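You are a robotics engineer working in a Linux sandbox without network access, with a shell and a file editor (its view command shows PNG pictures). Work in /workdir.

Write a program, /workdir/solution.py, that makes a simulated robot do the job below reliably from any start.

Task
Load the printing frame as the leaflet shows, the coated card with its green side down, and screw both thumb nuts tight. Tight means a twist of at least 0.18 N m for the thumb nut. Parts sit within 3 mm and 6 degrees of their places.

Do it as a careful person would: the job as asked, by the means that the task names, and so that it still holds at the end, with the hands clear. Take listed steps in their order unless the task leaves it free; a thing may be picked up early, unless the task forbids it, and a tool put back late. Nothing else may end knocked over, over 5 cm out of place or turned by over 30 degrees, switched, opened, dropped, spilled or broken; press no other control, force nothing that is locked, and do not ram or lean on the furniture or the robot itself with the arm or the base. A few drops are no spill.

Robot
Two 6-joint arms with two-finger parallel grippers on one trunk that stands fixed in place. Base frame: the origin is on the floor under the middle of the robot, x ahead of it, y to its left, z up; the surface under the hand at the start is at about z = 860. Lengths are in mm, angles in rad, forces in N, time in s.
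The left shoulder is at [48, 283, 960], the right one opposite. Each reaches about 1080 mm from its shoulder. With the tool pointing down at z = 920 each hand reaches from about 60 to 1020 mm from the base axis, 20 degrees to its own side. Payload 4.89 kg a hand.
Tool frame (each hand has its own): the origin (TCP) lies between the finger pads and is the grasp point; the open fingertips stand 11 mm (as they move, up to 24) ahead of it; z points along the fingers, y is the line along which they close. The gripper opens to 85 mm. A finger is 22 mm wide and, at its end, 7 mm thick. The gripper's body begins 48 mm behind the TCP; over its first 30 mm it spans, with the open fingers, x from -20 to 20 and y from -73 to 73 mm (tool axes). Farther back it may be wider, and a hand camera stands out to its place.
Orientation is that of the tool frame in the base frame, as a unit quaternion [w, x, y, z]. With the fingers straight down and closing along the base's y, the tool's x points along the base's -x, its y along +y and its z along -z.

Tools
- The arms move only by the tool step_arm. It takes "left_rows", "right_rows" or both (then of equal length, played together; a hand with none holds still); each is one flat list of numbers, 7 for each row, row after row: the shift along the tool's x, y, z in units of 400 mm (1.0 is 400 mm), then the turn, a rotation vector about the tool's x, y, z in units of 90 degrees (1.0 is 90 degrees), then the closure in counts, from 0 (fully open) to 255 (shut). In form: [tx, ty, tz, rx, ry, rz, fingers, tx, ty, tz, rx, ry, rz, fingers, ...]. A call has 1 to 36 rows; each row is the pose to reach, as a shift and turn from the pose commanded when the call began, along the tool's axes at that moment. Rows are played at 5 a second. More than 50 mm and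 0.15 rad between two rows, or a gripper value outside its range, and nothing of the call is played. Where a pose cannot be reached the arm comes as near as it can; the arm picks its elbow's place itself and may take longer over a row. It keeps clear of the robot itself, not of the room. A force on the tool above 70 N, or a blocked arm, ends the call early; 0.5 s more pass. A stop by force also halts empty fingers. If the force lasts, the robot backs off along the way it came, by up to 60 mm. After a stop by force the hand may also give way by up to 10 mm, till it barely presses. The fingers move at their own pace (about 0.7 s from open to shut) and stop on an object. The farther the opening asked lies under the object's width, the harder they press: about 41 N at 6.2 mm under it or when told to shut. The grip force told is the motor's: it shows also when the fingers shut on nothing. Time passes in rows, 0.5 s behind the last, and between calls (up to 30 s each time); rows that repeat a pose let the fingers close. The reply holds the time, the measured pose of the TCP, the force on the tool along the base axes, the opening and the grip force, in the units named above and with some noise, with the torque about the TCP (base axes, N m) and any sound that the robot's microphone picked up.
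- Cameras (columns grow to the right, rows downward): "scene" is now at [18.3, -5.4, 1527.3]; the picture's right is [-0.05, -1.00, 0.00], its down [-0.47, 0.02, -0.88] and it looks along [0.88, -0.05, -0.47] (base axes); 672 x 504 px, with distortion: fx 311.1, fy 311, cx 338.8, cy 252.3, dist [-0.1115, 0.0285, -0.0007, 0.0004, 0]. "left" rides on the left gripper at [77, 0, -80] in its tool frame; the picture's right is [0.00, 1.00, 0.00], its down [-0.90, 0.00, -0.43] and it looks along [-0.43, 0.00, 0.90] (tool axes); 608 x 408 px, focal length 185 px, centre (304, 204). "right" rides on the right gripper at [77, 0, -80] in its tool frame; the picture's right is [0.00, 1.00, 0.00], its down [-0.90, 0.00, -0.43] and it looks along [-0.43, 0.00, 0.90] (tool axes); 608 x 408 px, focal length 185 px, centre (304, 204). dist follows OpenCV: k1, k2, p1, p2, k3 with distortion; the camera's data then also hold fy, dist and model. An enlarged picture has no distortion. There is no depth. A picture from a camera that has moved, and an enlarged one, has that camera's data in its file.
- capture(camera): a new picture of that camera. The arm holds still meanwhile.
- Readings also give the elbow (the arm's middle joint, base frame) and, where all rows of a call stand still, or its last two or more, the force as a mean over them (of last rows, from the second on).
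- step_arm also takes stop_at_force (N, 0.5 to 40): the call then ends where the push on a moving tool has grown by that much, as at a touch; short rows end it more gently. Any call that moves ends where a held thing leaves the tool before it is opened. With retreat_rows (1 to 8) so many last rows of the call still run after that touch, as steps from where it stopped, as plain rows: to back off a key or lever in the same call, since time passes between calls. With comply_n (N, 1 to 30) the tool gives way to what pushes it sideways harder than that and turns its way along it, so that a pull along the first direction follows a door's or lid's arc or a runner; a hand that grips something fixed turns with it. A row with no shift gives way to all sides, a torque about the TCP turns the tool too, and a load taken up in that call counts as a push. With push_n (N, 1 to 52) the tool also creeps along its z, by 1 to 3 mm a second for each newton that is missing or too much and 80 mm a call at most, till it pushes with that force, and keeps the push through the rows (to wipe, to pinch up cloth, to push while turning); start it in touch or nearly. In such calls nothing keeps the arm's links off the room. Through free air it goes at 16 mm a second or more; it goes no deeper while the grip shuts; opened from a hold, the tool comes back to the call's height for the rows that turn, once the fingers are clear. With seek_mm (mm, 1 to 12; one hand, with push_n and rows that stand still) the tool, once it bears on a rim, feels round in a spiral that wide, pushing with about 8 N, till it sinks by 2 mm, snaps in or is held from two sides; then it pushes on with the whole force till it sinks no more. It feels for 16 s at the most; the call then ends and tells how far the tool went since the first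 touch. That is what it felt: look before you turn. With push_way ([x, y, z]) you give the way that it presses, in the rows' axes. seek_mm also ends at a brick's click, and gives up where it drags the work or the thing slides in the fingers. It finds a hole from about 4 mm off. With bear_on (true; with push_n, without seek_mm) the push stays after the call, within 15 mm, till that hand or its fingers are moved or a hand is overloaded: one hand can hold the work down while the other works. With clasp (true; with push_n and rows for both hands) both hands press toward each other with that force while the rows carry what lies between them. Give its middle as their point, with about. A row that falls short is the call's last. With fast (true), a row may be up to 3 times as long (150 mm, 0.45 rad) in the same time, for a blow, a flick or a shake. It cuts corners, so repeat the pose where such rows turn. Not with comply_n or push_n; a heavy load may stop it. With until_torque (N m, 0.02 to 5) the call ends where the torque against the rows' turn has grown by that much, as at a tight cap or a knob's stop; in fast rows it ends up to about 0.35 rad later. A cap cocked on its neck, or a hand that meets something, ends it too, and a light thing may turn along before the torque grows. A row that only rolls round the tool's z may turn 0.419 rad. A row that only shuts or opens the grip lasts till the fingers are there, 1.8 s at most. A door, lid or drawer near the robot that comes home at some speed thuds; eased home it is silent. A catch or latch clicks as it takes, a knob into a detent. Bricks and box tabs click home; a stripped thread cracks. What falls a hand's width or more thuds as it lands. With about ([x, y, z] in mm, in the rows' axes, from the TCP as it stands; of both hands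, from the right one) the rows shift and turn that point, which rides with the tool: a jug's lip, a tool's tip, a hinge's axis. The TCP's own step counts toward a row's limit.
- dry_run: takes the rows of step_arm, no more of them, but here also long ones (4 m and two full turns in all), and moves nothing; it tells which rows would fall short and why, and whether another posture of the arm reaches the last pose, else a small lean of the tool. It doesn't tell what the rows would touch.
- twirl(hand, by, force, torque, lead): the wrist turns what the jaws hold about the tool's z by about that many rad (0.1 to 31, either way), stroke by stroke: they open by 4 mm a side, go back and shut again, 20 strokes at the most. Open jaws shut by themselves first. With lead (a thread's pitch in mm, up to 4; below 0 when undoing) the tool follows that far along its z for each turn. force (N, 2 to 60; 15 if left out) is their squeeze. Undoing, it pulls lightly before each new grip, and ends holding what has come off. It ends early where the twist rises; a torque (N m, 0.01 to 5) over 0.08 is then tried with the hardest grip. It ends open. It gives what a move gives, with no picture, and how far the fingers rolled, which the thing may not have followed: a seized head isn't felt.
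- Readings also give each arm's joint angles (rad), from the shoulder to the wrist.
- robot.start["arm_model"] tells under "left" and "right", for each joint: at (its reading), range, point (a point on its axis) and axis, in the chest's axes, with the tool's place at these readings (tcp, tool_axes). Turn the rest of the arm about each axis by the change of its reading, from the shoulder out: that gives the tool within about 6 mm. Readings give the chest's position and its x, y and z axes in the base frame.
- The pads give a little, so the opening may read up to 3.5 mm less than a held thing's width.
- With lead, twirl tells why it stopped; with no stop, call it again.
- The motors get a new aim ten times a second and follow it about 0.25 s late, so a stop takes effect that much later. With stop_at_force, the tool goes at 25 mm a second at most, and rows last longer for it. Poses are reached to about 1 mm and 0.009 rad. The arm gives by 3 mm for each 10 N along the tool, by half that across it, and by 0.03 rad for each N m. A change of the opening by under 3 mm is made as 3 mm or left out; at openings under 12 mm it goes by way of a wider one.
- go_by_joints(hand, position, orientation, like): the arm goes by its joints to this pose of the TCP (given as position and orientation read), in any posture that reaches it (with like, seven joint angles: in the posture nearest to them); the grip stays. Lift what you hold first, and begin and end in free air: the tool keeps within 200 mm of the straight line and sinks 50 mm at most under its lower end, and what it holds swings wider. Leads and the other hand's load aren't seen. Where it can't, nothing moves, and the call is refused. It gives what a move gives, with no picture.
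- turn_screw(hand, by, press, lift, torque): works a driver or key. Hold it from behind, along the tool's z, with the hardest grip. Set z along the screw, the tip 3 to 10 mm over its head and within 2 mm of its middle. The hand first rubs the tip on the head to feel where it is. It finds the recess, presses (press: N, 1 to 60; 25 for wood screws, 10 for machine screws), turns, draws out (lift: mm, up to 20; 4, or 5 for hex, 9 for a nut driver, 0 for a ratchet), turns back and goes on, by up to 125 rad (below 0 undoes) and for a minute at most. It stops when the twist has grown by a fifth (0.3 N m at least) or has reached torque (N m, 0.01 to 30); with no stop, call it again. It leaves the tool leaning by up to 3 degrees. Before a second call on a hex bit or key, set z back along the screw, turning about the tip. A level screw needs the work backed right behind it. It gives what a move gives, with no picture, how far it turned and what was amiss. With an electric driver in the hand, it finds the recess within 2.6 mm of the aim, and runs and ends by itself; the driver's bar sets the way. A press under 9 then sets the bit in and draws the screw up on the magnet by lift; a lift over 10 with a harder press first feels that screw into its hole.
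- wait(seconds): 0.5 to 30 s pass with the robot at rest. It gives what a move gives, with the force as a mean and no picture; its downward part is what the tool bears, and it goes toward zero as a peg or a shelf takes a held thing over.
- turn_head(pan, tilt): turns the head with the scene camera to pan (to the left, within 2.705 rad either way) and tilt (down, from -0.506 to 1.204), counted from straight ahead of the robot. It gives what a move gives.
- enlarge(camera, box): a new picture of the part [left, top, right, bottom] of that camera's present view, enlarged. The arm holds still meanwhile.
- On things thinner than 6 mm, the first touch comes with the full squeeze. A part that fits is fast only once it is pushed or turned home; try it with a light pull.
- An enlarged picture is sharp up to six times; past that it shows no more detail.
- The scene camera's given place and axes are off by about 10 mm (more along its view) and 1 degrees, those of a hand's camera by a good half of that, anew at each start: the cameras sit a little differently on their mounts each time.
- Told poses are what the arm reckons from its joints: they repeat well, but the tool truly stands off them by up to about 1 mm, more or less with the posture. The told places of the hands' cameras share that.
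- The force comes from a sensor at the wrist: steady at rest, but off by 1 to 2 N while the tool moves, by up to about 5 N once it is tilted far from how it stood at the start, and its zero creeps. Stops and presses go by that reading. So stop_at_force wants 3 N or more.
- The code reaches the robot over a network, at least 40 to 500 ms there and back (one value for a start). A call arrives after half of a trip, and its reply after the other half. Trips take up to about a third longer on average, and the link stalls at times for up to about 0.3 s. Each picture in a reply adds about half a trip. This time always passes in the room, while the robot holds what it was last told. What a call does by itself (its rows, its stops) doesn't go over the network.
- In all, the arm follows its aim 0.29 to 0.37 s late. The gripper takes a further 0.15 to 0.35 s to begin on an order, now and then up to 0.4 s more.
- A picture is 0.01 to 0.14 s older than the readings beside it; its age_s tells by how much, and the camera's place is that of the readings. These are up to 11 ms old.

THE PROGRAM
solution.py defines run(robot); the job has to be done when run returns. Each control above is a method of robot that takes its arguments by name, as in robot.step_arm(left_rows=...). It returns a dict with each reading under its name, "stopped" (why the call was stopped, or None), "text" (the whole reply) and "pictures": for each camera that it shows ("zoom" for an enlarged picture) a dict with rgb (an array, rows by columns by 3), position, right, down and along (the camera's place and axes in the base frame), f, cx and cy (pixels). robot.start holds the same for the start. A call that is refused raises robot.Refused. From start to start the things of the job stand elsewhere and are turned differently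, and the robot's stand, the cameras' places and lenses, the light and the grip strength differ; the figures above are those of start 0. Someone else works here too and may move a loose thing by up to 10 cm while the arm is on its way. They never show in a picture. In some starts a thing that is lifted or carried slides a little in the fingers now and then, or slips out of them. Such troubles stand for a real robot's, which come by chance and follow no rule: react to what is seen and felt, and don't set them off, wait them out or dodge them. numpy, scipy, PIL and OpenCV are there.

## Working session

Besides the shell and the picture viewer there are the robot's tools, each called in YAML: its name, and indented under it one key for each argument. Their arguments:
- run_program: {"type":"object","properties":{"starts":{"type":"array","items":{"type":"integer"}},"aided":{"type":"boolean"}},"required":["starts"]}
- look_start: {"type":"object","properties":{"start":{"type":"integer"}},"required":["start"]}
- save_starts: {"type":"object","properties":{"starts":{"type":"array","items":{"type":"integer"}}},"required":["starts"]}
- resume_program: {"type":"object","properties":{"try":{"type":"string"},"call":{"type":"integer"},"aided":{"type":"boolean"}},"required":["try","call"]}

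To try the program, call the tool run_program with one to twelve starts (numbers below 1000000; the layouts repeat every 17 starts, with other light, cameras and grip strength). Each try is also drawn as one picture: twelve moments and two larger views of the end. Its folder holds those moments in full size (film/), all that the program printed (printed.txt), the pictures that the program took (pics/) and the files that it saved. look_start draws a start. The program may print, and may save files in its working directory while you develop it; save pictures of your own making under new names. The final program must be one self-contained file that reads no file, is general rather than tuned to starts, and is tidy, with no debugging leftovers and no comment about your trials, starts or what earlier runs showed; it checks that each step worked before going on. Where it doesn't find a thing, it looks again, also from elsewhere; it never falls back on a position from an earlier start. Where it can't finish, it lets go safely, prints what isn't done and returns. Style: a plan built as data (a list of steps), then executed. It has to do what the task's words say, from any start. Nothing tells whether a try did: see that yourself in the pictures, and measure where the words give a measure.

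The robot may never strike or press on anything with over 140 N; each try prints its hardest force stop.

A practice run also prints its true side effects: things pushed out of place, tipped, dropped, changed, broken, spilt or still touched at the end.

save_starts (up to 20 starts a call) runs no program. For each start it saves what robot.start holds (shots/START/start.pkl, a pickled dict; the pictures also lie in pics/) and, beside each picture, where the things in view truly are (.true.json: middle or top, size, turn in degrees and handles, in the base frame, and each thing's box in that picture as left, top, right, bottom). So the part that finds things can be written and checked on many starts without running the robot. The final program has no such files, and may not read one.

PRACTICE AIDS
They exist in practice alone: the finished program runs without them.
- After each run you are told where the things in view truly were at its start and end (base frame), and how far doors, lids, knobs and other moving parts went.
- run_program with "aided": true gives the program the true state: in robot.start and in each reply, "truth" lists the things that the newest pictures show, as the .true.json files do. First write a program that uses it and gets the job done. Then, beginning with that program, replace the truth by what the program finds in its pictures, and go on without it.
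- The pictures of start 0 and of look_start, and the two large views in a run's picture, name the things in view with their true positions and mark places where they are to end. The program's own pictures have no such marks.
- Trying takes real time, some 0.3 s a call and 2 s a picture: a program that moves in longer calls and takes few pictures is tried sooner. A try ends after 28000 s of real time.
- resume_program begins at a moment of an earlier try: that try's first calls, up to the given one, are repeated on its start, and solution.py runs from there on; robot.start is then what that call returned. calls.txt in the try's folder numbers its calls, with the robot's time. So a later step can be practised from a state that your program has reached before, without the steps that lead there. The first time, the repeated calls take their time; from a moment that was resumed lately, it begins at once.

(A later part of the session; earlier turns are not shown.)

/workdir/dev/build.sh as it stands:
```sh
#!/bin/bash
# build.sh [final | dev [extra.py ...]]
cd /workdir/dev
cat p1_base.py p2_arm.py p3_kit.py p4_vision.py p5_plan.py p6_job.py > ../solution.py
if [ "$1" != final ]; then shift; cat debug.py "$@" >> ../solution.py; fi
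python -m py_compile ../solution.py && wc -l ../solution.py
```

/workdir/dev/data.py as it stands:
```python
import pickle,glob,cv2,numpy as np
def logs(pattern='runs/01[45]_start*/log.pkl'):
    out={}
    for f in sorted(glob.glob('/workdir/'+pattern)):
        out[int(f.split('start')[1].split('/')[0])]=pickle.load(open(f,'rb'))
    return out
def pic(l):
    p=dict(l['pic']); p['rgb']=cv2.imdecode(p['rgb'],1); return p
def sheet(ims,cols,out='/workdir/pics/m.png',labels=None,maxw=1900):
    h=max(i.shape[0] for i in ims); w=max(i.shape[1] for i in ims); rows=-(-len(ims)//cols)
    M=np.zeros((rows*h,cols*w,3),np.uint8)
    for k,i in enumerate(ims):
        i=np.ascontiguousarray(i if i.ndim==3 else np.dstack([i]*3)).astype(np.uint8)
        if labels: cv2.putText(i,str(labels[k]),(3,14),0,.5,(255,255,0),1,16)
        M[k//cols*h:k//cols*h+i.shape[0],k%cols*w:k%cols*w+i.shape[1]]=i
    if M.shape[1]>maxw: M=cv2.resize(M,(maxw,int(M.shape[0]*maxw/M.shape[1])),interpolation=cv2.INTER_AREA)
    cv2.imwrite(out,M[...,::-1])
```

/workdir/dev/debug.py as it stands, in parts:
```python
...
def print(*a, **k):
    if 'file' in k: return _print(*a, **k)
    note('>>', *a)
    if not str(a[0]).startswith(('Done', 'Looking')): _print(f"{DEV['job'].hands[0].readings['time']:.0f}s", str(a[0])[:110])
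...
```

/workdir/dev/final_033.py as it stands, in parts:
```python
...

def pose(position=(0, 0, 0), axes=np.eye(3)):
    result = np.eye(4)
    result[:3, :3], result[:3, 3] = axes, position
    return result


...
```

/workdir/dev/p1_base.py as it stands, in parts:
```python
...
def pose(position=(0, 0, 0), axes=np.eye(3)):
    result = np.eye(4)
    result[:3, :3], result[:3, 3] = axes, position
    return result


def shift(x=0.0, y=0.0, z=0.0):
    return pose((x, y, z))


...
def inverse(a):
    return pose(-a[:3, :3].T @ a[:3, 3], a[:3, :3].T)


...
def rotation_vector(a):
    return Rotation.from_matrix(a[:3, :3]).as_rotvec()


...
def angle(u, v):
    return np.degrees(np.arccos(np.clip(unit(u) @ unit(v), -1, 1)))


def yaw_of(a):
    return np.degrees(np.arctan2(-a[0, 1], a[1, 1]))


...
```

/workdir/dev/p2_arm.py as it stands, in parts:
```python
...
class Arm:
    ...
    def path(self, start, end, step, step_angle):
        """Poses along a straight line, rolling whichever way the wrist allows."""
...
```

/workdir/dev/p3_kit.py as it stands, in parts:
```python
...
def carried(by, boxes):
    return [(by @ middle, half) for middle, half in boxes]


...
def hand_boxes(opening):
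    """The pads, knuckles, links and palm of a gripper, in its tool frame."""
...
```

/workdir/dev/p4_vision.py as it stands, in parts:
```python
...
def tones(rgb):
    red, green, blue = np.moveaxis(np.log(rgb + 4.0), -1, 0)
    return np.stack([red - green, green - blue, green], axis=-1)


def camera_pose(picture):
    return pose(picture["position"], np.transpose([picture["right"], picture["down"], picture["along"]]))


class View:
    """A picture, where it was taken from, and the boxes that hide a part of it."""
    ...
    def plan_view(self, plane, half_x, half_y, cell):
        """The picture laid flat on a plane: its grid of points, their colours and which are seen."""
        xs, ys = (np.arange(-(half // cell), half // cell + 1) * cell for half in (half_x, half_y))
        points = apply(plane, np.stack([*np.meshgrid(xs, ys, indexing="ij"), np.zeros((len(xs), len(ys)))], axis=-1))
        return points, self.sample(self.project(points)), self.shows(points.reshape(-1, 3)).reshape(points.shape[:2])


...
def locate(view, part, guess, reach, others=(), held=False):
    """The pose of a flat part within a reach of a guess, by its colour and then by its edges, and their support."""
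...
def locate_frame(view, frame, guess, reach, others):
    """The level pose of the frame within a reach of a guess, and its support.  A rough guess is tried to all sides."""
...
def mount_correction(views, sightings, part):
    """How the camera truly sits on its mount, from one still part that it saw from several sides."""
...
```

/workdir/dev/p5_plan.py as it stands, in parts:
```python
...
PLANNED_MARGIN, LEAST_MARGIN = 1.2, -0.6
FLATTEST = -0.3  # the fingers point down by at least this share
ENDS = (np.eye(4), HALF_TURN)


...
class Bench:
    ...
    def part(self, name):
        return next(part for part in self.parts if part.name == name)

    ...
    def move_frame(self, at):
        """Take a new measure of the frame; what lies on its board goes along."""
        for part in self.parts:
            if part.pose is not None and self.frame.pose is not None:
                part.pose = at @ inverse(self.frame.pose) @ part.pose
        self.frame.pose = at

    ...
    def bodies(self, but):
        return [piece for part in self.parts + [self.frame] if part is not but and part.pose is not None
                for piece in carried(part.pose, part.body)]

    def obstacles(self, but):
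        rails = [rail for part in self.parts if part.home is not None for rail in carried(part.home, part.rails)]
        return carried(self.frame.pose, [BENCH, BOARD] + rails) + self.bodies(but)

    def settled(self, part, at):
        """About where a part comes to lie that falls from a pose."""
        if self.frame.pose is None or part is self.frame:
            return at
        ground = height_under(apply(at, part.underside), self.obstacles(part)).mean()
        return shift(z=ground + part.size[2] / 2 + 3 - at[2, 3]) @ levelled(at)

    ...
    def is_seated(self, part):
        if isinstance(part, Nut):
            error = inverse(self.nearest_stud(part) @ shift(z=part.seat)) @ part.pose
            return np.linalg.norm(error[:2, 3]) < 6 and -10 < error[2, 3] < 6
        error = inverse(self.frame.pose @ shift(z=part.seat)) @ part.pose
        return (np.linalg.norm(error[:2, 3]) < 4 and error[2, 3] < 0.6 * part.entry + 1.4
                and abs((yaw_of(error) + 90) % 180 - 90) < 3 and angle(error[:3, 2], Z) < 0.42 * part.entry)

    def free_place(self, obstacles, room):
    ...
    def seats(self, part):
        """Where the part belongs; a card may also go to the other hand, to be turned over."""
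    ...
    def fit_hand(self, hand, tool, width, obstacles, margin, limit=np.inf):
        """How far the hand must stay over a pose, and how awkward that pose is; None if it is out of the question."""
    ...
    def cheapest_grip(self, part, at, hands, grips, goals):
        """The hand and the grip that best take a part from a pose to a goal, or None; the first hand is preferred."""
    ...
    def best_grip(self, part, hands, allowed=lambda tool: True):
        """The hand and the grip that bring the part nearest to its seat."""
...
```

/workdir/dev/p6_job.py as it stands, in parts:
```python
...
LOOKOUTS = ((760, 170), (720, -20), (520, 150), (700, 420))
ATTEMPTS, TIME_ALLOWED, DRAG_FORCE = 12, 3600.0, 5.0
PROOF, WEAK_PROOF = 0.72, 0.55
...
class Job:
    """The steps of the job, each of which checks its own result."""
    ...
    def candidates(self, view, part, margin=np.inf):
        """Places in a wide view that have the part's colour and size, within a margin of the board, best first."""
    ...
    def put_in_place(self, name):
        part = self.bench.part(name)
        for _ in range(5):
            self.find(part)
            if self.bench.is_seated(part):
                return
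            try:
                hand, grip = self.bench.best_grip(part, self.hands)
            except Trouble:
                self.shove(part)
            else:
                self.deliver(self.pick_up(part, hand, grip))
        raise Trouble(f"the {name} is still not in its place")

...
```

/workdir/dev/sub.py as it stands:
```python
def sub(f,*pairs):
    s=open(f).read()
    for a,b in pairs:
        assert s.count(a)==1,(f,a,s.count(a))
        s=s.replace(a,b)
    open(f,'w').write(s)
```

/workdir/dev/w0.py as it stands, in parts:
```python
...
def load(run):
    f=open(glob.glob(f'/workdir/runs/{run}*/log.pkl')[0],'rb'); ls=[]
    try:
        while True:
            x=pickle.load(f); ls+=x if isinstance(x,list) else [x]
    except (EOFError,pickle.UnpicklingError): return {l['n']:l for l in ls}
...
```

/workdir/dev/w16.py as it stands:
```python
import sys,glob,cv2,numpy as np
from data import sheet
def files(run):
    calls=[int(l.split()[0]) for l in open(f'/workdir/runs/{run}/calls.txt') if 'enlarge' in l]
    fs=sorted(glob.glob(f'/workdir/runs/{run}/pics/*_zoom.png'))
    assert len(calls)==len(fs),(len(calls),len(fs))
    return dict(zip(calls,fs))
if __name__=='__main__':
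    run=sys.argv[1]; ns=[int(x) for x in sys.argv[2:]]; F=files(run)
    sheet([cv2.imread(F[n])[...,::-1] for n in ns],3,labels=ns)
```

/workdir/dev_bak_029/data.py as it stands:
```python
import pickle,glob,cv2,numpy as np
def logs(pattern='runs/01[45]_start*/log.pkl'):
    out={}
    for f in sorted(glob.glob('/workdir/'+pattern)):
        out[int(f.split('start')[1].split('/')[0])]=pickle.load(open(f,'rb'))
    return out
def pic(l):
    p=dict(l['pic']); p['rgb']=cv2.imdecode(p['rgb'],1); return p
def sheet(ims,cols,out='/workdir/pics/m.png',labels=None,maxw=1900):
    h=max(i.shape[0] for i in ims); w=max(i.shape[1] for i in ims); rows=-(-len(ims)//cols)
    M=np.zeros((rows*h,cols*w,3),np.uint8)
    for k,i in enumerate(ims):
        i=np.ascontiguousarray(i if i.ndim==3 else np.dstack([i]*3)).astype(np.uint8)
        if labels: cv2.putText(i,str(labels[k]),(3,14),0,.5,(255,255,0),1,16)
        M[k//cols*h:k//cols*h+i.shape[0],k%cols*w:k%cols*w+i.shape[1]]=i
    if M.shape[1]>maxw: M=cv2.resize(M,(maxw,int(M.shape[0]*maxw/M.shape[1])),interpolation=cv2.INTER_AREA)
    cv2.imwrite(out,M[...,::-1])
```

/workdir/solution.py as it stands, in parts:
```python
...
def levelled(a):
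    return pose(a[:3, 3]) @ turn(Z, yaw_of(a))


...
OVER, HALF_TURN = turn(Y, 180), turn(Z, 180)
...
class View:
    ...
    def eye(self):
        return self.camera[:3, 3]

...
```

```bash
cd /workdir/dev; cat > w19.py <<'E'
import sys,json,pickle,time,cv2,numpy as np
sys.path.insert(0,'/workdir')
import importlib
S=importlib.import_module(sys.argv[1] if len(sys.argv)>1 else 'final_033')
from w16 import files
globals().update({k:v for k,v in vars(S).items() if not k.startswith('__')})
np.set_printoptions(precision=2,suppress=True,linewidth=160)
F=files('034_start217')
start=pickle.load(open('/workdir/shots/217/start.pkl','rb'))
class R: 
    start=start
job=Job(R); bench=job.bench; L,Rr=job.hands
def pic(n):
    j=json.load(open(F[n].replace('.png','.json'))); j['rgb']=cv2.imread(F[n])[...,::-1].copy(); return j
def view(hand,n,width=85.3):
    p=pic(n); tool=camera_pose(p)@inverse(hand.mount)
    return View(p,camera_pose(p)@hand.correction,hand.bench_tone,carried(tool,hand_boxes(width)))
def cal(hand,wide,ns):
    v=view(hand,wide); _,rgb,seen=v.plan_view(shift(700,0,860),250,400,5)
    hand.bench_tone=v.bench_tone=np.median(tones(rgb[seen]),axis=0)
    plates=[(part,at) for part in map(bench.part,("coated card","felt pad","pressure back")) for at in job.candidates(v,part)[:1]]
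    plates.sort(key=lambda p:np.linalg.norm(p[1][:3,3]-v.eye)); part,at=plates[0]
    vs=[view(hand,n) for n in ns]; ss=[locate(v,part,at,25)[0] for v in vs]
    c,_,e=mount_correction(vs,ss,part); hand.correction=hand.correction@c
    print(hand.name,part.name,c[:3,3],np.degrees(rotation_vector(c)),e)
def meas(hand,n,part,guess,reach):
    v=view(hand,n); others=bench.bodies(part)
    at,s=(locate_frame(v,part,guess,reach,others) if part is bench.frame else locate(v,part,guess,reach,others))
    if part is bench.frame: bench.move_frame(at); print(n,'frame',at[:3,3],round(yaw_of(at),2),round(s,2))
    else:
        part.pose=at; e=inverse(bench.frame.pose@shift(z=part.seat))@at
        print(n,part.name,'off seat',e[:3,3],'normal',e[:3,2],'tilt',round(angle(e[:3,2],Z),2),round(s,2),bench.is_seated(part))
cal(L,3,(5,7,9,11))
def recog(hand,wide,n,part):
    v=view(hand,wide)
    g=bench.settled(part,job.candidates(v,part,60)[0]); meas(hand,n,part,g,20)
recog(L,13,14,bench.frame)
cal(Rr,24,(26,28,30,32))
for hand,nf,n,name in ((L,63,64,'glass pane'),(L,85,86,'negative'),(Rr,119,120,'coated card')):
    meas(hand,nf,bench.frame,bench.frame.pose,4 if nf>63 else 12)
    p=bench.part(name); meas(hand,n,p,bench.frame.pose@shift(z=p.seat),12)
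felt=bench.part('felt pad')
recog(Rr,34,36,felt) if 0 else None
v=view(Rr,34); g=job.candidates(v,felt,60)[0]; meas(Rr,122,felt,g,12)
obs=bench.obstacles(felt)
for goal in bench.seats(felt):
  for hand in (L,Rr):
    out=[]
    for grip in felt.grips:
        fit=bench.fit_hand(hand,goal.pose@grip.tool,56,obs,PLANNED_MARGIN)
        if fit: out.append(fit[0])
    print(hand.name,'drop',goal.drop,'limit',goal.drop-1.8,'rises',np.sort(out)[:5],len(out))
pickle.dump({p.name:p.pose for p in bench.parts+[bench.frame]},open('/tmp/p217.pkl','wb'))
E
time python w19.py; python - <<'E'
import json
for t in json.load(open('/workdir/shots/217/pics/000_scene.true.json')): print(t)
E
```

```text
left coated card [-4.35  1.77 -1.97] [-0.3  -0.06 -0.22] 0.17639329938534995
14 frame [875.36 -21.56 884.53] -0.12 0.9
right pressure back [-6.38  0.94 -0.85] [-0.32  0.18 -0.33] 0.14358096133957268
63 frame [875.04 -20.15 885.98] -0.06 0.86
64 glass pane off seat [-0.34 -0.63  0.79] normal [-0.    0.01  1.  ] tilt 0.4 1.0 True
85 frame [874.95 -20.08 885.98] -0.07 0.84
86 negative off seat [-0.16  1.65  6.81] normal [ 0.   -0.04  1.  ] tilt 2.26 0.91 True
119 frame [874.04 -21.65 886.39] 0.31 0.63
120 coated card off seat [ 0.51 -0.79  0.31] normal [ 0.01 -0.    1.  ] tilt 0.52 1.0 True
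122 felt pad off seat [ -96.12 -264.34   -1.78] normal [0. 0. 1.] tilt 0.13 1.0 False
left drop 6.0 limit 4.2 rises [7.28 7.28 7.35 7.35 7.39] 81
right drop 6.0 limit 4.2 rises [6.04 6.04 6.08 6.08 6.12] 123
time_s
things
real	0m23.118s
user	0m22.223s
sys	0m1.018s
```

```bash
cd /workdir/dev; for d in ../runs/030_* ../runs/033_* ../runs/034_*; do echo $(basename $d) $(tail -1 $d/calls.txt) $(grep -c Setback $d/printed.txt); done; python w16.py 034_start217 63 64 85 86 108 109 111 112 120
```

```text
030_start200 566 1196.4 s step_arm 2
030_start201 537 1223.0 s step_arm 1
030_start202 634 1291.1 s step_arm 1
030_start203 523 1120.2 s step_arm 1
030_start204 592 1174.0 s step_arm 0
030_start205 503 1041.1 s step_arm 0
030_start206 525 1076.5 s step_arm 2
030_start207 504 1076.2 s step_arm 1
030_start208 627 1171.5 s step_arm 1
030_start209 503 1114.8 s step_arm 1
033_start210 586 1170.6 s step_arm 2
033_start211 535 1124.8 s step_arm 0
033_start212 492 1079.8 s step_arm 0
033_start213 522 1005.8 s step_arm 0
034_start214 531 1254.7 s step_arm 0
034_start215 515 1050.5 s step_arm 0
034_start216 613 1359.3 s step_arm 2
034_start217 819 3707.4 s step_arm 12
034_start218 599 1429.4 s step_arm 2
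034_start219 527 1180.9 s step_arm 1
034_start220 495 1131.3 s step_arm 0
034_start221 516 1172.1 s step_arm 0
```

View /workdir/pics/m.png

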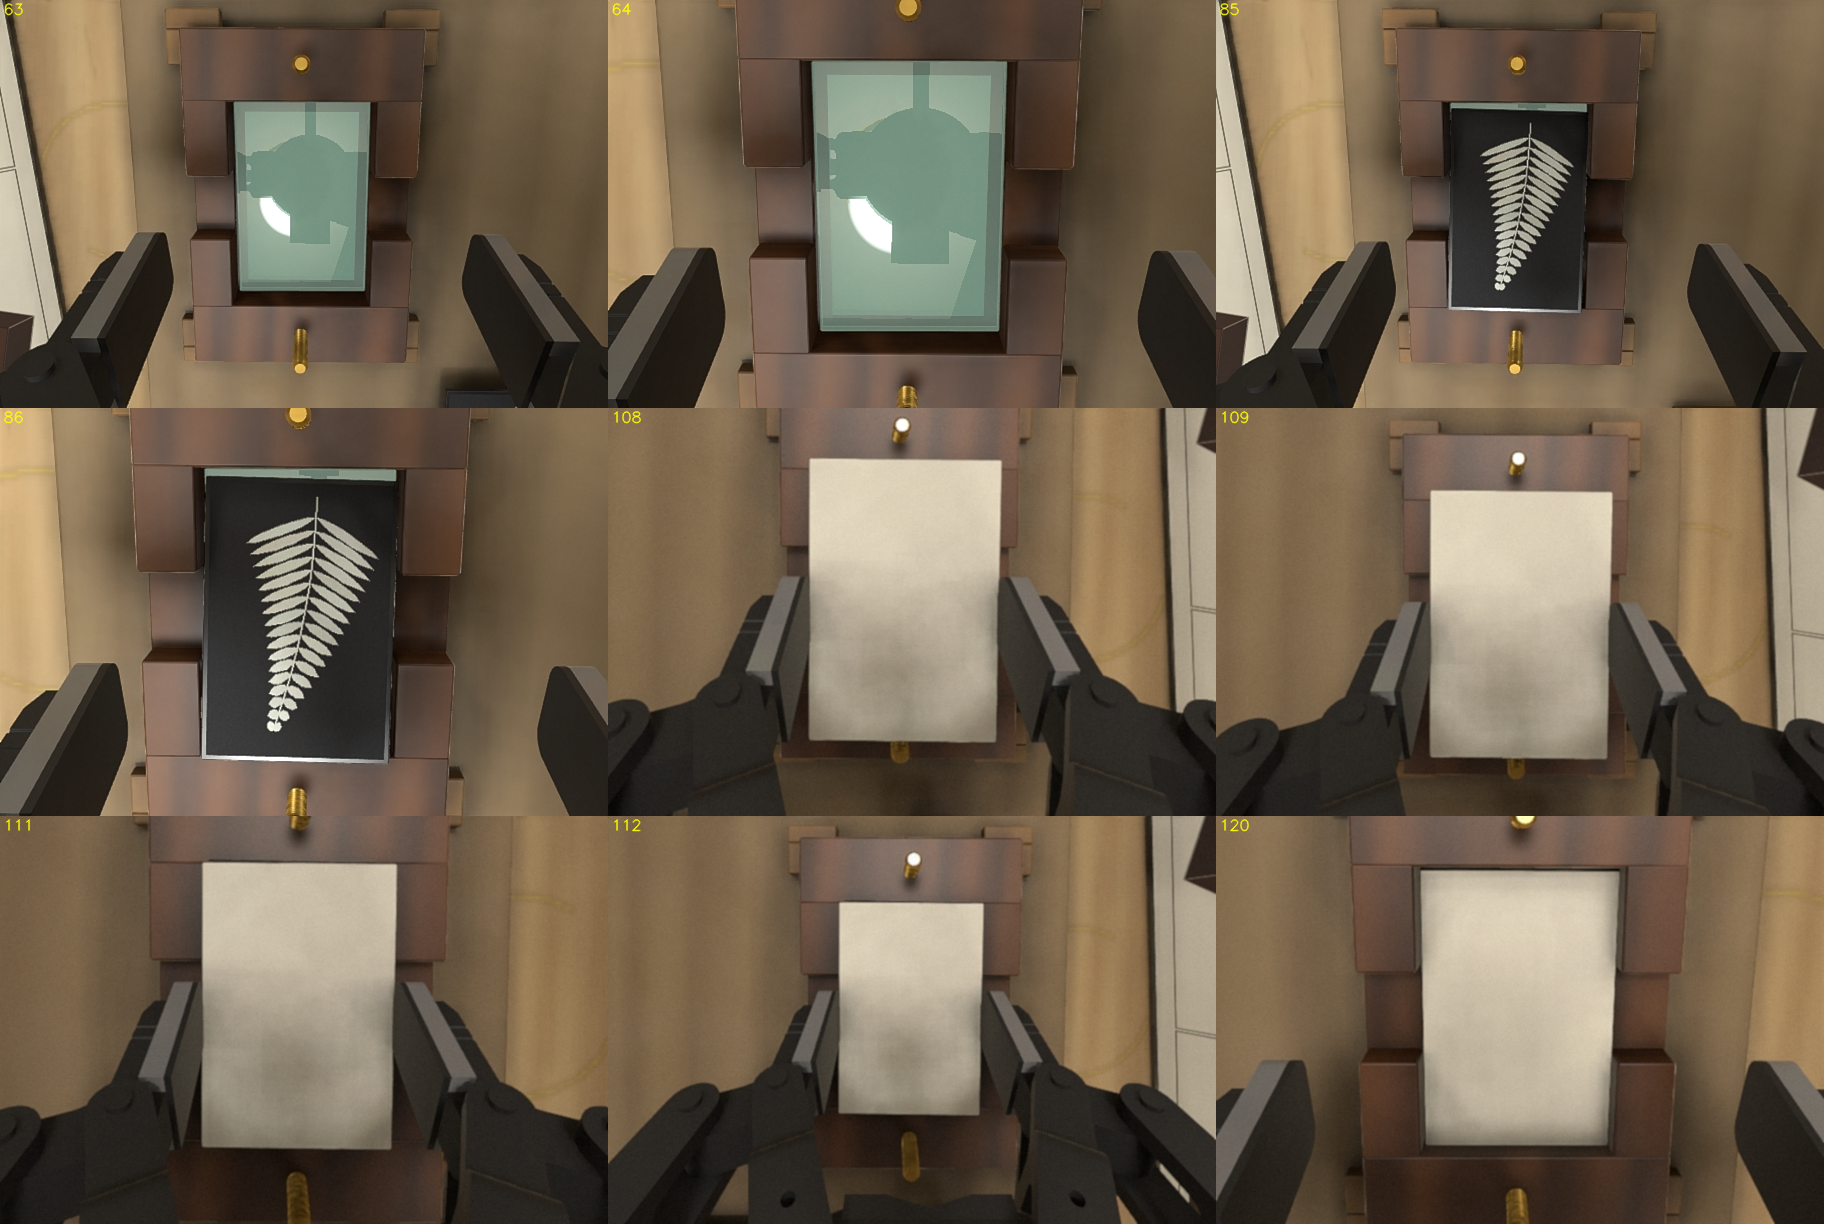

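```bash
cd /workdir/dev; cat > w20.py <<'E'
import os
os.environ['OMP_NUM_THREADS']=os.environ['OPENBLAS_NUM_THREADS']='1'
import sys,json,pickle,glob,cv2,numpy as np
from final_033 import *
from w16 import files
np.set_printoptions(precision=1,suppress=True,linewidth=160)
start=pickle.load(open('/workdir/shots/217/start.pkl','rb'))
class R: start=start
def one(run):
    F=files(run); ns=sorted(F); J={n:json.load(open(F[n].replace('.png','.json'))) for n in ns}
    job=Job(R); bench=job.bench; L,Rr=job.hands; out=[]
    def view(hand,n):
        p=dict(J[n]); p['rgb']=cv2.imread(F[n])[...,::-1].copy(); tool=camera_pose(p)@inverse(hand.mount)
        return View(p,camera_pose(p)@hand.correction,hand.bench_tone,carried(tool,hand_boxes(85.3)))
    for hand in (L,Rr):
        i=next(i for i,n in enumerate(ns) if J[n]['f']<200 and J[n]['position'][1]*hand.side>100 and ns[i+1]>n+1)
        v=view(hand,ns[i]); _,rgb,seen=v.plan_view(shift(700,0,860),250,400,5)
        hand.bench_tone=v.bench_tone=np.median(tones(rgb[seen]),axis=0)
        plates=[(part,at) for part in map(bench.part,("coated card","felt pad","pressure back")) for at in job.candidates(v,part)[:1]]
        plates.sort(key=lambda p:np.linalg.norm(p[1][:3,3]-v.eye)); part,at=plates[0]
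        vs=[view(hand,n) for n in ns[i+1:i+5]]; ss=[locate(v,part,at,25)[0] for v in vs]
        hand.correction=mount_correction(vs,ss,part)[0]
        if hand is L:
            g=job.candidates(view(L,ns[i+5]),bench.frame)[0]; bench.frame.pose=locate_frame(view(L,ns[i+6]),bench.frame,g,20,[])[0]
    todo=bench.parts[:5]
    for n in ns:
        if n>50 and n+1 in J and 370<J[n]['f']<460 and 520<J[n+1]['f']<660 and J[n]['position'][2]>1030 and n<260:
            hand=L if J[n]['right'][0]*J[5]['right'][0]>0 else Rr
            fr,s=locate_frame(view(hand,n),bench.frame,bench.frame.pose,12,[])
            if s<0.5: continue
            bench.frame.pose=fr
            for p in todo[::-1]:
                try: at,sp=locate(view(hand,n+1),p,fr@shift(z=p.seat),12,bench.frame.body and carried(fr,bench.frame.body))
                except Trouble: continue
                if sp<0.6: continue
                p.pose=at; e=inverse(fr@shift(z=p.seat))@at
                out.append(f"{run} {n:3d} {p.name:14s} {e[:3,3]} tilt {angle(e[:3,2],Z):.1f} yaw {(yaw_of(e)+90)%180-90:.1f} sup {sp:.2f} fr {s:.2f} {bench.is_seated(p)}")
                break
    return out
def safe(run):
    try: return one(run)
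    except Exception as e: return [f'{run} ERR {e!r}']
if __name__=='__main__':
    from multiprocessing import Pool
    runs=[os.path.basename(d) for k in ('030','033','034') for d in sorted(glob.glob(f'/workdir/runs/{k}_start*'))]
    with Pool(2) as P:
        for o in P.imap(safe,runs): print('\n'.join(o),flush=True)
E
time timeout 560 python w20.py > /tmp/seated.txt; cat /tmp/seated.txt
```

```text
030_start200  63 glass pane     [-0.5 -0.   0.5] tilt 0.2 yaw 0.4 sup 1.00 fr 0.83 True
030_start200  86 negative       [-0.2 -1.   1.6] tilt 1.2 yaw 0.2 sup 0.97 fr 0.85 True
030_start200 137 coated card    [ 0.6 -0.3  1.1] tilt 0.2 yaw 0.2 sup 1.00 fr 0.80 True
030_start200 164 felt pad       [ 0.3 -0.1  1. ] tilt 0.2 yaw 0.1 sup 1.00 fr 0.75 True
030_start200 186 pressure back  [-0.3 -0.3  1.7] tilt 0.3 yaw 0.0 sup 0.83 fr 0.73 True
030_start201  91 glass pane     [-0.5  0.   0.3] tilt 1.2 yaw -0.1 sup 0.99 fr 0.89 True
030_start201 116 negative       [-0.4 -0.1  0.1] tilt 0.7 yaw -0.1 sup 0.99 fr 0.86 True
030_start201 153 coated card    [-0.6  0.7  0.9] tilt 0.1 yaw -0.1 sup 0.93 fr 0.80 True
030_start201 175 felt pad       [ 0.4 -0.9 -0.2] tilt 0.1 yaw -0.1 sup 1.00 fr 0.86 True
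030_start201 200 pressure back  [-0.   0.3  1.4] tilt 0.0 yaw 0.1 sup 1.00 fr 0.65 True
030_start202  64 glass pane     [-0.5  0.3 -0. ] tilt 1.3 yaw -0.1 sup 0.98 fr 0.88 True
030_start202  97 negative       [0.2 0.1 3. ] tilt 0.9 yaw 0.1 sup 0.99 fr 0.79 True
030_start202 132 coated card    [0.7 0.1 1.4] tilt 0.1 yaw -0.0 sup 1.00 fr 0.69 True
030_start202 154 felt pad       [-0.3 -0.5  0.4] tilt 0.3 yaw 0.1 sup 1.00 fr 0.75 True
030_start202 179 pressure back  [ 0.2 -0.   1.7] tilt 0.1 yaw 0.2 sup 1.00 fr 0.66 True
030_start203  64 glass pane     [0.2 0.2 0.3] tilt 0.7 yaw 0.0 sup 1.00 fr 0.83 True
030_start203  88 negative       [0.3 0.5 1.4] tilt 1.2 yaw -0.2 sup 0.98 fr 0.80 True
030_start203 123 coated card    [-0.5  1.1  1.4] tilt 0.5 yaw -0.3 sup 1.00 fr 0.81 True
030_start203 147 felt pad       [-0.  -0.1  0.7] tilt 0.4 yaw 0.0 sup 1.00 fr 0.81 True
030_start203 171 pressure back  [0.4 0.2 1.8] tilt 0.2 yaw -0.1 sup 0.86 fr 0.71 True
030_start204  63 glass pane     [-0.2 -0.9  1.5] tilt 0.7 yaw 0.1 sup 1.00 fr 0.76 True
030_start204  87 negative       [-0.3 -1.1  1.4] tilt 0.2 yaw 0.2 sup 0.96 fr 0.71 True
030_start204 121 coated card    [-0.6  0.   1.1] tilt 0.3 yaw 0.0 sup 1.00 fr 0.81 True
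030_start204 146 felt pad       [-0.1 -0.6 -0.2] tilt 0.4 yaw -0.1 sup 1.00 fr 0.90 True
030_start204 168 pressure back  [0.6 0.4 1.4] tilt 0.4 yaw -0.0 sup 0.86 fr 0.74 True
030_start205  62 glass pane     [0.2 0.2 0.4] tilt 0.4 yaw -0.3 sup 1.00 fr 0.85 True
030_start205  86 negative       [-0.3 -0.6  0.7] tilt 0.2 yaw -0.1 sup 0.98 fr 0.83 True
030_start205 120 coated card    [-0.   0.2  1.1] tilt 0.1 yaw 0.3 sup 1.00 fr 0.80 True
030_start205 165 felt pad       [ 0.1  0.5 -0.5] tilt 0.2 yaw -0.4 sup 1.00 fr 0.79 True
030_start205 191 pressure back  [0.4 0.8 1.2] tilt 0.2 yaw 0.4 sup 1.00 fr 0.75 True
030_start206  62 glass pane     [0.3 0.1 0.7] tilt 0.4 yaw -0.3 sup 1.00 fr 0.76 True
030_start206  86 negative       [ 0.1 -0.1  0.4] tilt 0.3 yaw -0.3 sup 0.97 fr 0.80 True
030_start206 137 coated card    [-0.8 -0.2  1.5] tilt 0.2 yaw 0.1 sup 1.00 fr 0.79 True
030_start206 160 felt pad       [-0.3  0.3 -0.5] tilt 0.2 yaw -0.1 sup 0.97 fr 0.81 True
030_start206 184 pressure back  [ 0. -1.  2.] tilt 0.5 yaw -0.0 sup 0.96 fr 0.62 True
030_start207  59 glass pane     [0.3 0.  0.4] tilt 0.5 yaw 0.3 sup 1.00 fr 0.80 True
030_start207  83 negative       [-0.  -0.5  2. ] tilt 2.3 yaw -0.0 sup 1.00 fr 0.77 True
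030_start207 118 coated card    [-0.4  0.3  1.1] tilt 0.1 yaw 0.3 sup 1.00 fr 0.80 True
030_start207 141 felt pad       [-0.  -0.6 -0. ] tilt 0.0 yaw -0.4 sup 1.00 fr 0.86 True
030_start207 165 pressure back  [0.6 0.7 1.2] tilt 0.2 yaw 0.3 sup 0.93 fr 0.71 True
030_start208  67 glass pane     [0.6 0.8 0.4] tilt 0.5 yaw -0.1 sup 0.99 fr 0.80 True
030_start208  92 negative       [ 0.1  0.5 -0.3] tilt 1.5 yaw 0.1 sup 0.93 fr 0.82 True
030_start208 126 coated card    [ 0.2 -0.2  0.8] tilt 0.3 yaw -0.2 sup 1.00 fr 0.78 True
030_start208 150 felt pad       [ 0.2 -0.5  0.9] tilt 0.3 yaw -0.4 sup 1.00 fr 0.81 True
030_start208 172 pressure back  [0.3 0.9 1.9] tilt 0.3 yaw -0.1 sup 1.00 fr 0.67 True
030_start209  59 glass pane     [ 0.2 -0.1  0.2] tilt 1.0 yaw 0.3 sup 1.00 fr 0.90 True
030_start209  84 negative       [ 0.2 -0.3  0.3] tilt 0.2 yaw -0.1 sup 0.96 fr 0.84 True
030_start209 118 coated card    [-0.4 -0.1  1.3] tilt 0.1 yaw 0.1 sup 1.00 fr 0.78 True
030_start209 143 felt pad       [ 0.6 -0.5  0.7] tilt 0.1 yaw -0.1 sup 1.00 fr 0.82 True
030_start209 167 pressure back  [-0.2 -0.   1.5] tilt 0.3 yaw -0.6 sup 0.96 fr 0.65 True
033_start210  99 glass pane     [-0.7 -0.2  0.2] tilt 0.9 yaw 0.1 sup 1.00 fr 0.83 True
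033_start210 123 negative       [-0.6 -0.2 -0.1] tilt 0.7 yaw 0.1 sup 0.93 fr 0.80 True
033_start210 161 coated card    [-0.7 -0.1  1.1] tilt 0.4 yaw -0.0 sup 1.00 fr 0.76 True
033_start210 184 felt pad       [-0.3 -0.9 -0.3] tilt 0.2 yaw 0.2 sup 1.00 fr 0.89 True
033_start210 207 pressure back  [-0.4 -0.6  0.9] tilt 0.2 yaw -0.3 sup 0.87 fr 0.73 True
033_start211  62 glass pane     [ 0.2 -0.4  0.7] tilt 0.7 yaw -0.2 sup 1.00 fr 0.79 True
033_start211  86 negative       [-0.  -0.4 -0. ] tilt 0.7 yaw -0.2 sup 0.98 fr 0.74 True
033_start211 123 coated card    [0.3 0.4 1.3] tilt 0.4 yaw 0.2 sup 1.00 fr 0.71 True
033_start211 145 felt pad       [ 0.1 -0.6 -0.2] tilt 0.4 yaw 0.2 sup 1.00 fr 0.83 True
033_start211 170 pressure back  [0.4 0.6 1.9] tilt 0.2 yaw 0.0 sup 0.83 fr 0.62 True
033_start212  63 glass pane     [ 0.6 -0.1  0.4] tilt 0.4 yaw 0.0 sup 1.00 fr 0.85 True
033_start212  87 negative       [ 0.4 -0.1  0.7] tilt 0.9 yaw 0.2 sup 0.96 fr 0.84 True
033_start212 123 coated card    [0.3 0.2 1.1] tilt 0.1 yaw 0.1 sup 1.00 fr 0.76 True
033_start212 148 felt pad       [ 0.2  0.2 -0.7] tilt 0.1 yaw 0.4 sup 1.00 fr 0.84 True
033_start212 172 pressure back  [ 0.3 -1.   1.8] tilt 0.9 yaw -0.1 sup 0.86 fr 0.59 True
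033_start213  66 glass pane     [ 0.3 -0.4  1. ] tilt 1.1 yaw 0.2 sup 1.00 fr 0.85 True
033_start213  90 negative       [0.1 0.1 1.6] tilt 0.6 yaw 0.1 sup 0.99 fr 0.77 True
033_start213 129 coated card    [0.4 0.3 1.4] tilt 0.3 yaw 0.2 sup 0.92 fr 0.70 True
033_start213 151 felt pad       [-0.4 -0.5  0.4] tilt 0.2 yaw 0.4 sup 1.00 fr 0.71 True
033_start213 176 pressure back  [0.2 0.4 2.1] tilt 0.2 yaw -0.2 sup 1.00 fr 0.67 True
034_start214  62 glass pane     [-0.4 -0.3  0.8] tilt 0.2 yaw -0.1 sup 1.00 fr 0.87 True
034_start214  84 negative       [-0.3 -0.6  1. ] tilt 1.2 yaw -0.1 sup 0.92 fr 0.88 True
034_start214 118 coated card    [0.6 0.4 1.3] tilt 0.2 yaw 0.4 sup 1.00 fr 0.76 True
034_start214 161 felt pad       [ 0.2 -0.2 -0.1] tilt 0.2 yaw -0.2 sup 1.00 fr 0.78 True
034_start214 187 pressure back  [-0.7  0.2  2.3] tilt 0.1 yaw 0.2 sup 1.00 fr 0.69 True
034_start215  64 glass pane     [-0.4 -0.2  0.4] tilt 0.1 yaw -0.4 sup 1.00 fr 0.86 True
034_start215  87 negative       [-0.3 -0.6  1.1] tilt 1.1 yaw -0.1 sup 0.93 fr 0.90 True
034_start215 124 coated card    [-0.8  0.3  1.2] tilt 0.3 yaw -0.2 sup 1.00 fr 0.82 True
034_start215 146 felt pad       [-0.2 -0.6 -0.2] tilt 0.3 yaw 0.4 sup 1.00 fr 0.92 True
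034_start215 172 pressure back  [0.5 0.4 1.4] tilt 0.2 yaw -0.2 sup 1.00 fr 0.75 True
034_start216  95 glass pane     [-0.5 -0.1  0.4] tilt 0.7 yaw 0.3 sup 1.00 fr 0.80 True
034_start216 119 negative       [-0.3  0.  -0.5] tilt 0.4 yaw 0.2 sup 0.94 fr 0.82 True
034_start216 155 coated card    [-0.6  0.3  0.7] tilt 0.2 yaw -0.2 sup 0.95 fr 0.75 True
034_start216 177 felt pad       [ 0.2 -0.4 -0.2] tilt 0.3 yaw 0.1 sup 1.00 fr 0.87 True
034_start216 204 pressure back  [-0.6 -0.5  0.5] tilt 0.1 yaw 0.0 sup 1.00 fr 0.79 True
034_start217  63 glass pane     [-0.3 -0.6  0.8] tilt 0.4 yaw 0.3 sup 1.00 fr 0.86 True
034_start217  85 negative       [-0.2  1.7  6.8] tilt 2.2 yaw -1.2 sup 0.91 fr 0.84 True
034_start217 119 coated card    [ 0.7 -0.2  1.4] tilt 0.2 yaw -0.1 sup 1.00 fr 0.73 True
034_start218  75 glass pane     [0.1 0.4 0. ] tilt 1.0 yaw 0.4 sup 0.97 fr 0.91 True
034_start218  99 negative       [ 0.   0.4 -0.7] tilt 0.3 yaw -0.2 sup 1.00 fr 0.89 True
034_start218 137 coated card    [-0.4 -1.   0.2] tilt 0.1 yaw -0.2 sup 1.00 fr 0.70 True
034_start218 160 felt pad       [-0.5 -1.1 -0.1] tilt 0.1 yaw 0.1 sup 1.00 fr 0.81 True
034_start218 184 pressure back  [0.2 0.4 1.8] tilt 0.2 yaw -0.1 sup 0.92 fr 0.62 True
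034_start219  63 glass pane     [ 0.  -0.2  0.3] tilt 0.3 yaw 0.0 sup 1.00 fr 0.87 True
034_start219  80 negative       [ 0.2 -0.1  0.6] tilt 0.4 yaw -0.1 sup 0.96 fr 0.89 True
034_start219 115 coated card    [-0.4  0.4  1.3] tilt 0.3 yaw 0.2 sup 0.98 fr 0.79 True
034_start219 140 felt pad       [-0.6 -0.4  0.5] tilt 0.1 yaw -0.2 sup 1.00 fr 0.81 True
034_start219 164 pressure back  [0.2 0.2 1.9] tilt 0.3 yaw 0.3 sup 0.84 fr 0.69 True
034_start220  62 glass pane     [0.4 0.1 0.2] tilt 1.4 yaw -0.0 sup 1.00 fr 0.80 True
034_start220  88 negative       [ 0.4 -0.2  0.7] tilt 0.8 yaw 0.3 sup 1.00 fr 0.93 True
034_start220 123 coated card    [0.5 0.6 1.2] tilt 0.2 yaw 0.2 sup 1.00 fr 0.80 True
034_start220 145 felt pad       [-0.  -0.6 -0. ] tilt 0.0 yaw 0.4 sup 1.00 fr 0.89 True
034_start220 170 pressure back  [ 0.2 -0.3  1.7] tilt 0.1 yaw 0.1 sup 1.00 fr 0.65 True
034_start221  64 glass pane     [ 0.1 -0.4  0.5] tilt 0.2 yaw -0.3 sup 1.00 fr 0.86 True
034_start221  89 negative       [ 0.2 -0.5  1.1] tilt 0.1 yaw -0.1 sup 0.95 fr 0.91 True
034_start221 123 coated card    [0.7 0.3 1. ] tilt 0.3 yaw 0.3 sup 1.00 fr 0.78 True
034_start221 147 felt pad       [ 0.2 -0.6 -0.3] tilt 0.3 yaw -0.1 sup 1.00 fr 0.90 True
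034_start221 169 pressure back  [-0.5 -0.   0.4] tilt 0.2 yaw 0.2 sup 1.00 fr 0.76 True
real	3m41.323s
user	7m2.670s
sys	0m9.927s
```

```bash
cd /workdir/dev; python - <<'E'
s=open('w20.py').read()
s=s.replace("todo=bench.parts[:5]","todo=bench.parts[5:6]").replace("n>50 and n+1 in J and 370<J[n]['f']<460 and 520<J[n+1]['f']<660 and J[n]['position'][2]>1030 and n<260","n>180 and n+1 in J and 370<J[n]['f']<490 and 330<J[n+1]['f']<520 and J[n]['position'][2]>1040 and n<300 and not out")
s=s.replace("if sp<0.6: continue","if sp<0.6 or abs((inverse(fr@shift(z=p.seat))@at)[2,3])>14: continue")
open('w21.py','w').write(s)
E
time timeout 500 python w21.py
cat > w22.py <<'E'
exec(open('w19.py').read().split("felt=bench.part")[0].replace(",(Rr,119,120,'coated card')",""))
neg=bench.part('negative'); bench.hands=job.hands
t=time.time(); hand,grip=bench.best_grip(neg,job.hands); print(hand.name,grip.cost,grip.spare,(inverse(bench.frame.pose)@neg.pose@grip.tool)[:3].round(2),time.time()-t)
E
python w22.py
```

```text
030_start200 208 pressure bar   [-1.   0.2 -1.4] tilt 2.3 yaw -0.2 sup 0.93 fr 0.71 True
030_start201 226 pressure bar   [ 0.3 -0.5 -1.2] tilt 2.2 yaw -0.5 sup 0.95 fr 0.73 True
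030_start202 204 pressure bar   [ 0.4 -0.  -1. ] tilt 2.8 yaw 0.1 sup 0.94 fr 0.65 True
030_start203 195 pressure bar   [ 0.6  0.5 -0.8] tilt 2.1 yaw 0.3 sup 0.97 fr 0.70 True
030_start204 191 pressure bar   [ 0.3 -0.4 -2. ] tilt 3.1 yaw 0.5 sup 0.95 fr 0.74 True
030_start205 214 pressure bar   [-0.2  0.5 -1.7] tilt 4.5 yaw 0.1 sup 0.92 fr 0.67 True
030_start206 210 pressure bar   [ 1.  -2.  -5.2] tilt 4.7 yaw -1.2 sup 1.00 fr 0.68 True
030_start207 192 pressure bar   [ 0.5  0.4 -1. ] tilt 2.3 yaw 0.4 sup 1.00 fr 0.73 True
030_start208 197 pressure bar   [ 0.3 -0.  -1.1] tilt 2.5 yaw 0.4 sup 0.95 fr 0.78 True
030_start209 192 pressure bar   [-0.1  0.9 -1.5] tilt 2.3 yaw -0.4 sup 0.98 fr 0.63 True
033_start210 235 pressure bar   [-0.5 -0.6 -2.6] tilt 2.2 yaw 0.6 sup 0.98 fr 0.77 True
033_start211 194 pressure bar   [ 1.4  0.1 -0.8] tilt 2.2 yaw -0.1 sup 0.96 fr 0.62 True
033_start212 198 pressure bar   [-0.5  0.4 -0.6] tilt 2.9 yaw 0.1 sup 0.87 fr 0.67 True
033_start213 202 pressure bar   [ 0.5  0.8 -0.5] tilt 2.4 yaw -0.1 sup 0.97 fr 0.63 True
034_start214 209 pressure bar   [-0.8  0.8 -1.2] tilt 4.4 yaw -0.4 sup 0.92 fr 0.67 True
034_start215 194 pressure bar   [ 0.8  0.5 -2.1] tilt 4.2 yaw 0.4 sup 0.94 fr 0.73 True
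034_start216 229 pressure bar   [-0.7  0.5 -1.8] tilt 2.8 yaw -0.0 sup 1.00 fr 0.70 True

034_start218 231 pressure bar   [-0.3  0.3 -1.1] tilt 2.8 yaw 0.1 sup 1.00 fr 0.59 True
034_start219 188 pressure bar   [ 0.9  0.7 -0.8] tilt 2.3 yaw -0.1 sup 1.00 fr 0.66 True
034_start220 195 pressure bar   [ 0.5  0.9 -1. ] tilt 2.5 yaw 0.2 sup 0.95 fr 0.65 True
034_start221 195 pressure bar   [ 0.5 -0.1 -1.4] tilt 2.7 yaw 0.1 sup 0.94 fr 0.70 True
left coated card [-4.35  1.77 -1.97] [-0.3  -0.06 -0.22] 0.17639329938534995
14 frame [875.36 -21.56 884.53] -0.12 0.9
right pressure back [-6.38  0.94 -0.85] [-0.32  0.18 -0.33] 0.14358096133957268
63 frame [875.04 -20.15 885.98] -0.06 0.86
64 glass pane off seat [-0.34 -0.63  0.79] normal [-0.    0.01  1.  ] tilt 0.4 1.0 True
85 frame [874.95 -20.08 885.98] -0.07 0.84
86 negative off seat [-0.16  1.65  6.81] normal [ 0.   -0.04  1.  ] tilt 2.26 0.91 True
left 2.8000000000000003 4.880000000000001 [[-0.02 -1.   -0.01 -0.05]
 [-0.93  0.02 -0.37  5.09]
 [ 0.37  0.   -0.93 13.73]] 3.1149120330810547
real	2m49.821s
user	5m18.524s
sys	0m10.672s
```

```bash
cd /workdir/dev; python - <<'E'
from sub import sub
sub('p5_plan.py',
("""ENDS = (np.eye(4), HALF_TURN)
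""","""SEAT_SLACK = 4.5  # a plate that is seen higher over its seat than this is wedged
ENDS = (np.eye(4), HALF_TURN)
"""),
("""error[2, 3] < 0.6 * part.entry + 1.4
                and abs((yaw_of(error) + 90) % 180 - 90) < 3 and angle(error[:3, 2], Z) < 0.42 * part.entry)
""","""error[2, 3] < min(0.6 * part.entry + 1.4, SEAT_SLACK)
                and abs((yaw_of(error) + 90) % 180 - 90) < 3 and angle(error[:3, 2], Z) < 0.42 * part.entry)

    def note_seated(self, part):
        \"\"\"Count a seated plate as lying exactly at its seat, so that its measure cannot bar the next one.\"\"\"
        if not isinstance(part, Nut):
            part.pose = self.frame.pose @ shift(z=part.seat)
"""))
sub('p6_job.py',
("""            if self.bench.is_seated(part):
                return
""","""            if self.bench.is_seated(part):
                return self.bench.note_seated(part)
"""),
("12, 3600.0, 5.0","12, 2700.0, 5.0"))
E
./build.sh final; cp ../solution.py final_035.py; diff final_033.py final_035.py; awk 'length>120' ../solution.py | wc -l
cat > w23.py <<'E'
import sys; sys.argv=['x','final_035']
exec(open('w19.py').read().split("felt=bench.part")[0])
for name in ('glass pane','negative','coated card'): bench.note_seated(bench.part(name))
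felt=bench.part('felt pad'); v=view(Rr,34); meas(Rr,122,felt,job.candidates(v,felt,60)[0],12)
t=time.time(); c=bench.cheapest_grip(felt,felt.pose,job.hands[::-1],felt.grips,bench.seats(felt)); print('felt',c[0].name,c[1].cost,time.time()-t)
bench.note_seated(felt)
for name,n in (('pressure back',35),('pressure bar',None)):
    p=bench.part(name)
    g=[(h,a) for h,w in ((L,13),(Rr,34)) for a in job.candidates(view(h,w),p,60)[:1]][-1][1]
    p.pose=levelled(g); p.pose[2,3]=bench.frame.pose[2,3]-8+p.face_height
    t=time.time(); c=bench.cheapest_grip(p,p.pose,job.hands,p.grips,bench.seats(p)); print(name,p.pose[:3,3],c[0].name,c[1].cost,time.time()-t)
    bench.note_seated(p)
E
python w23.py
```

```text
1581 ../solution.py
752a753
> SEAT_SLACK = 4.5  # a plate that is seen higher over its seat than this is wedged
836c837
<         return (np.linalg.norm(error[:2, 3]) < 4 and error[2, 3] < 0.6 * part.entry + 1.4
---
>         return (np.linalg.norm(error[:2, 3]) < 4 and error[2, 3] < min(0.6 * part.entry + 1.4, SEAT_SLACK)
838a840,844
>     def note_seated(self, part):
>         """Count a seated plate as lying exactly at its seat, so that its measure cannot bar the next one."""
>         if not isinstance(part, Nut):
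>             part.pose = self.frame.pose @ shift(z=part.seat)
> 
1007c1013
< ATTEMPTS, TIME_ALLOWED, DRAG_FORCE = 12, 3600.0, 5.0
---
> ATTEMPTS, TIME_ALLOWED, DRAG_FORCE = 12, 2700.0, 5.0
1422c1428
<                 return
---
>                 return self.bench.note_seated(part)
0
left coated card [-4.35  1.77 -1.97] [-0.3  -0.06 -0.22] 0.17639329938534995
14 frame [875.36 -21.56 884.53] -0.12 0.9
right pressure back [-6.38  0.94 -0.85] [-0.32  0.18 -0.33] 0.14358096133957268
63 frame [875.04 -20.15 885.98] -0.06 0.86
64 glass pane off seat [-0.34 -0.63  0.79] normal [-0.    0.01  1.  ] tilt 0.4 1.0 True
85 frame [874.95 -20.08 885.98] -0.07 0.84
86 negative off seat [-0.16  1.65  6.81] normal [ 0.   -0.04  1.  ] tilt 2.26 0.91 False
119 frame [874.04 -21.65 886.39] 0.31 0.63
120 coated card off seat [ 0.51 -0.79  0.31] normal [ 0.01 -0.    1.  ] tilt 0.52 1.0 True
122 felt pad off seat [ -96.12 -264.34   -1.78] normal [0. 0. 1.] tilt 0.13 1.0 False
felt right 1.3000000000000003 1.3402862548828125
pressure back [ 777.66 -169.48  881.39] left 1.8 1.8267951011657715
pressure bar [ 895.66 -195.48  880.39] right 1.2000000000000002 3.236201524734497
```

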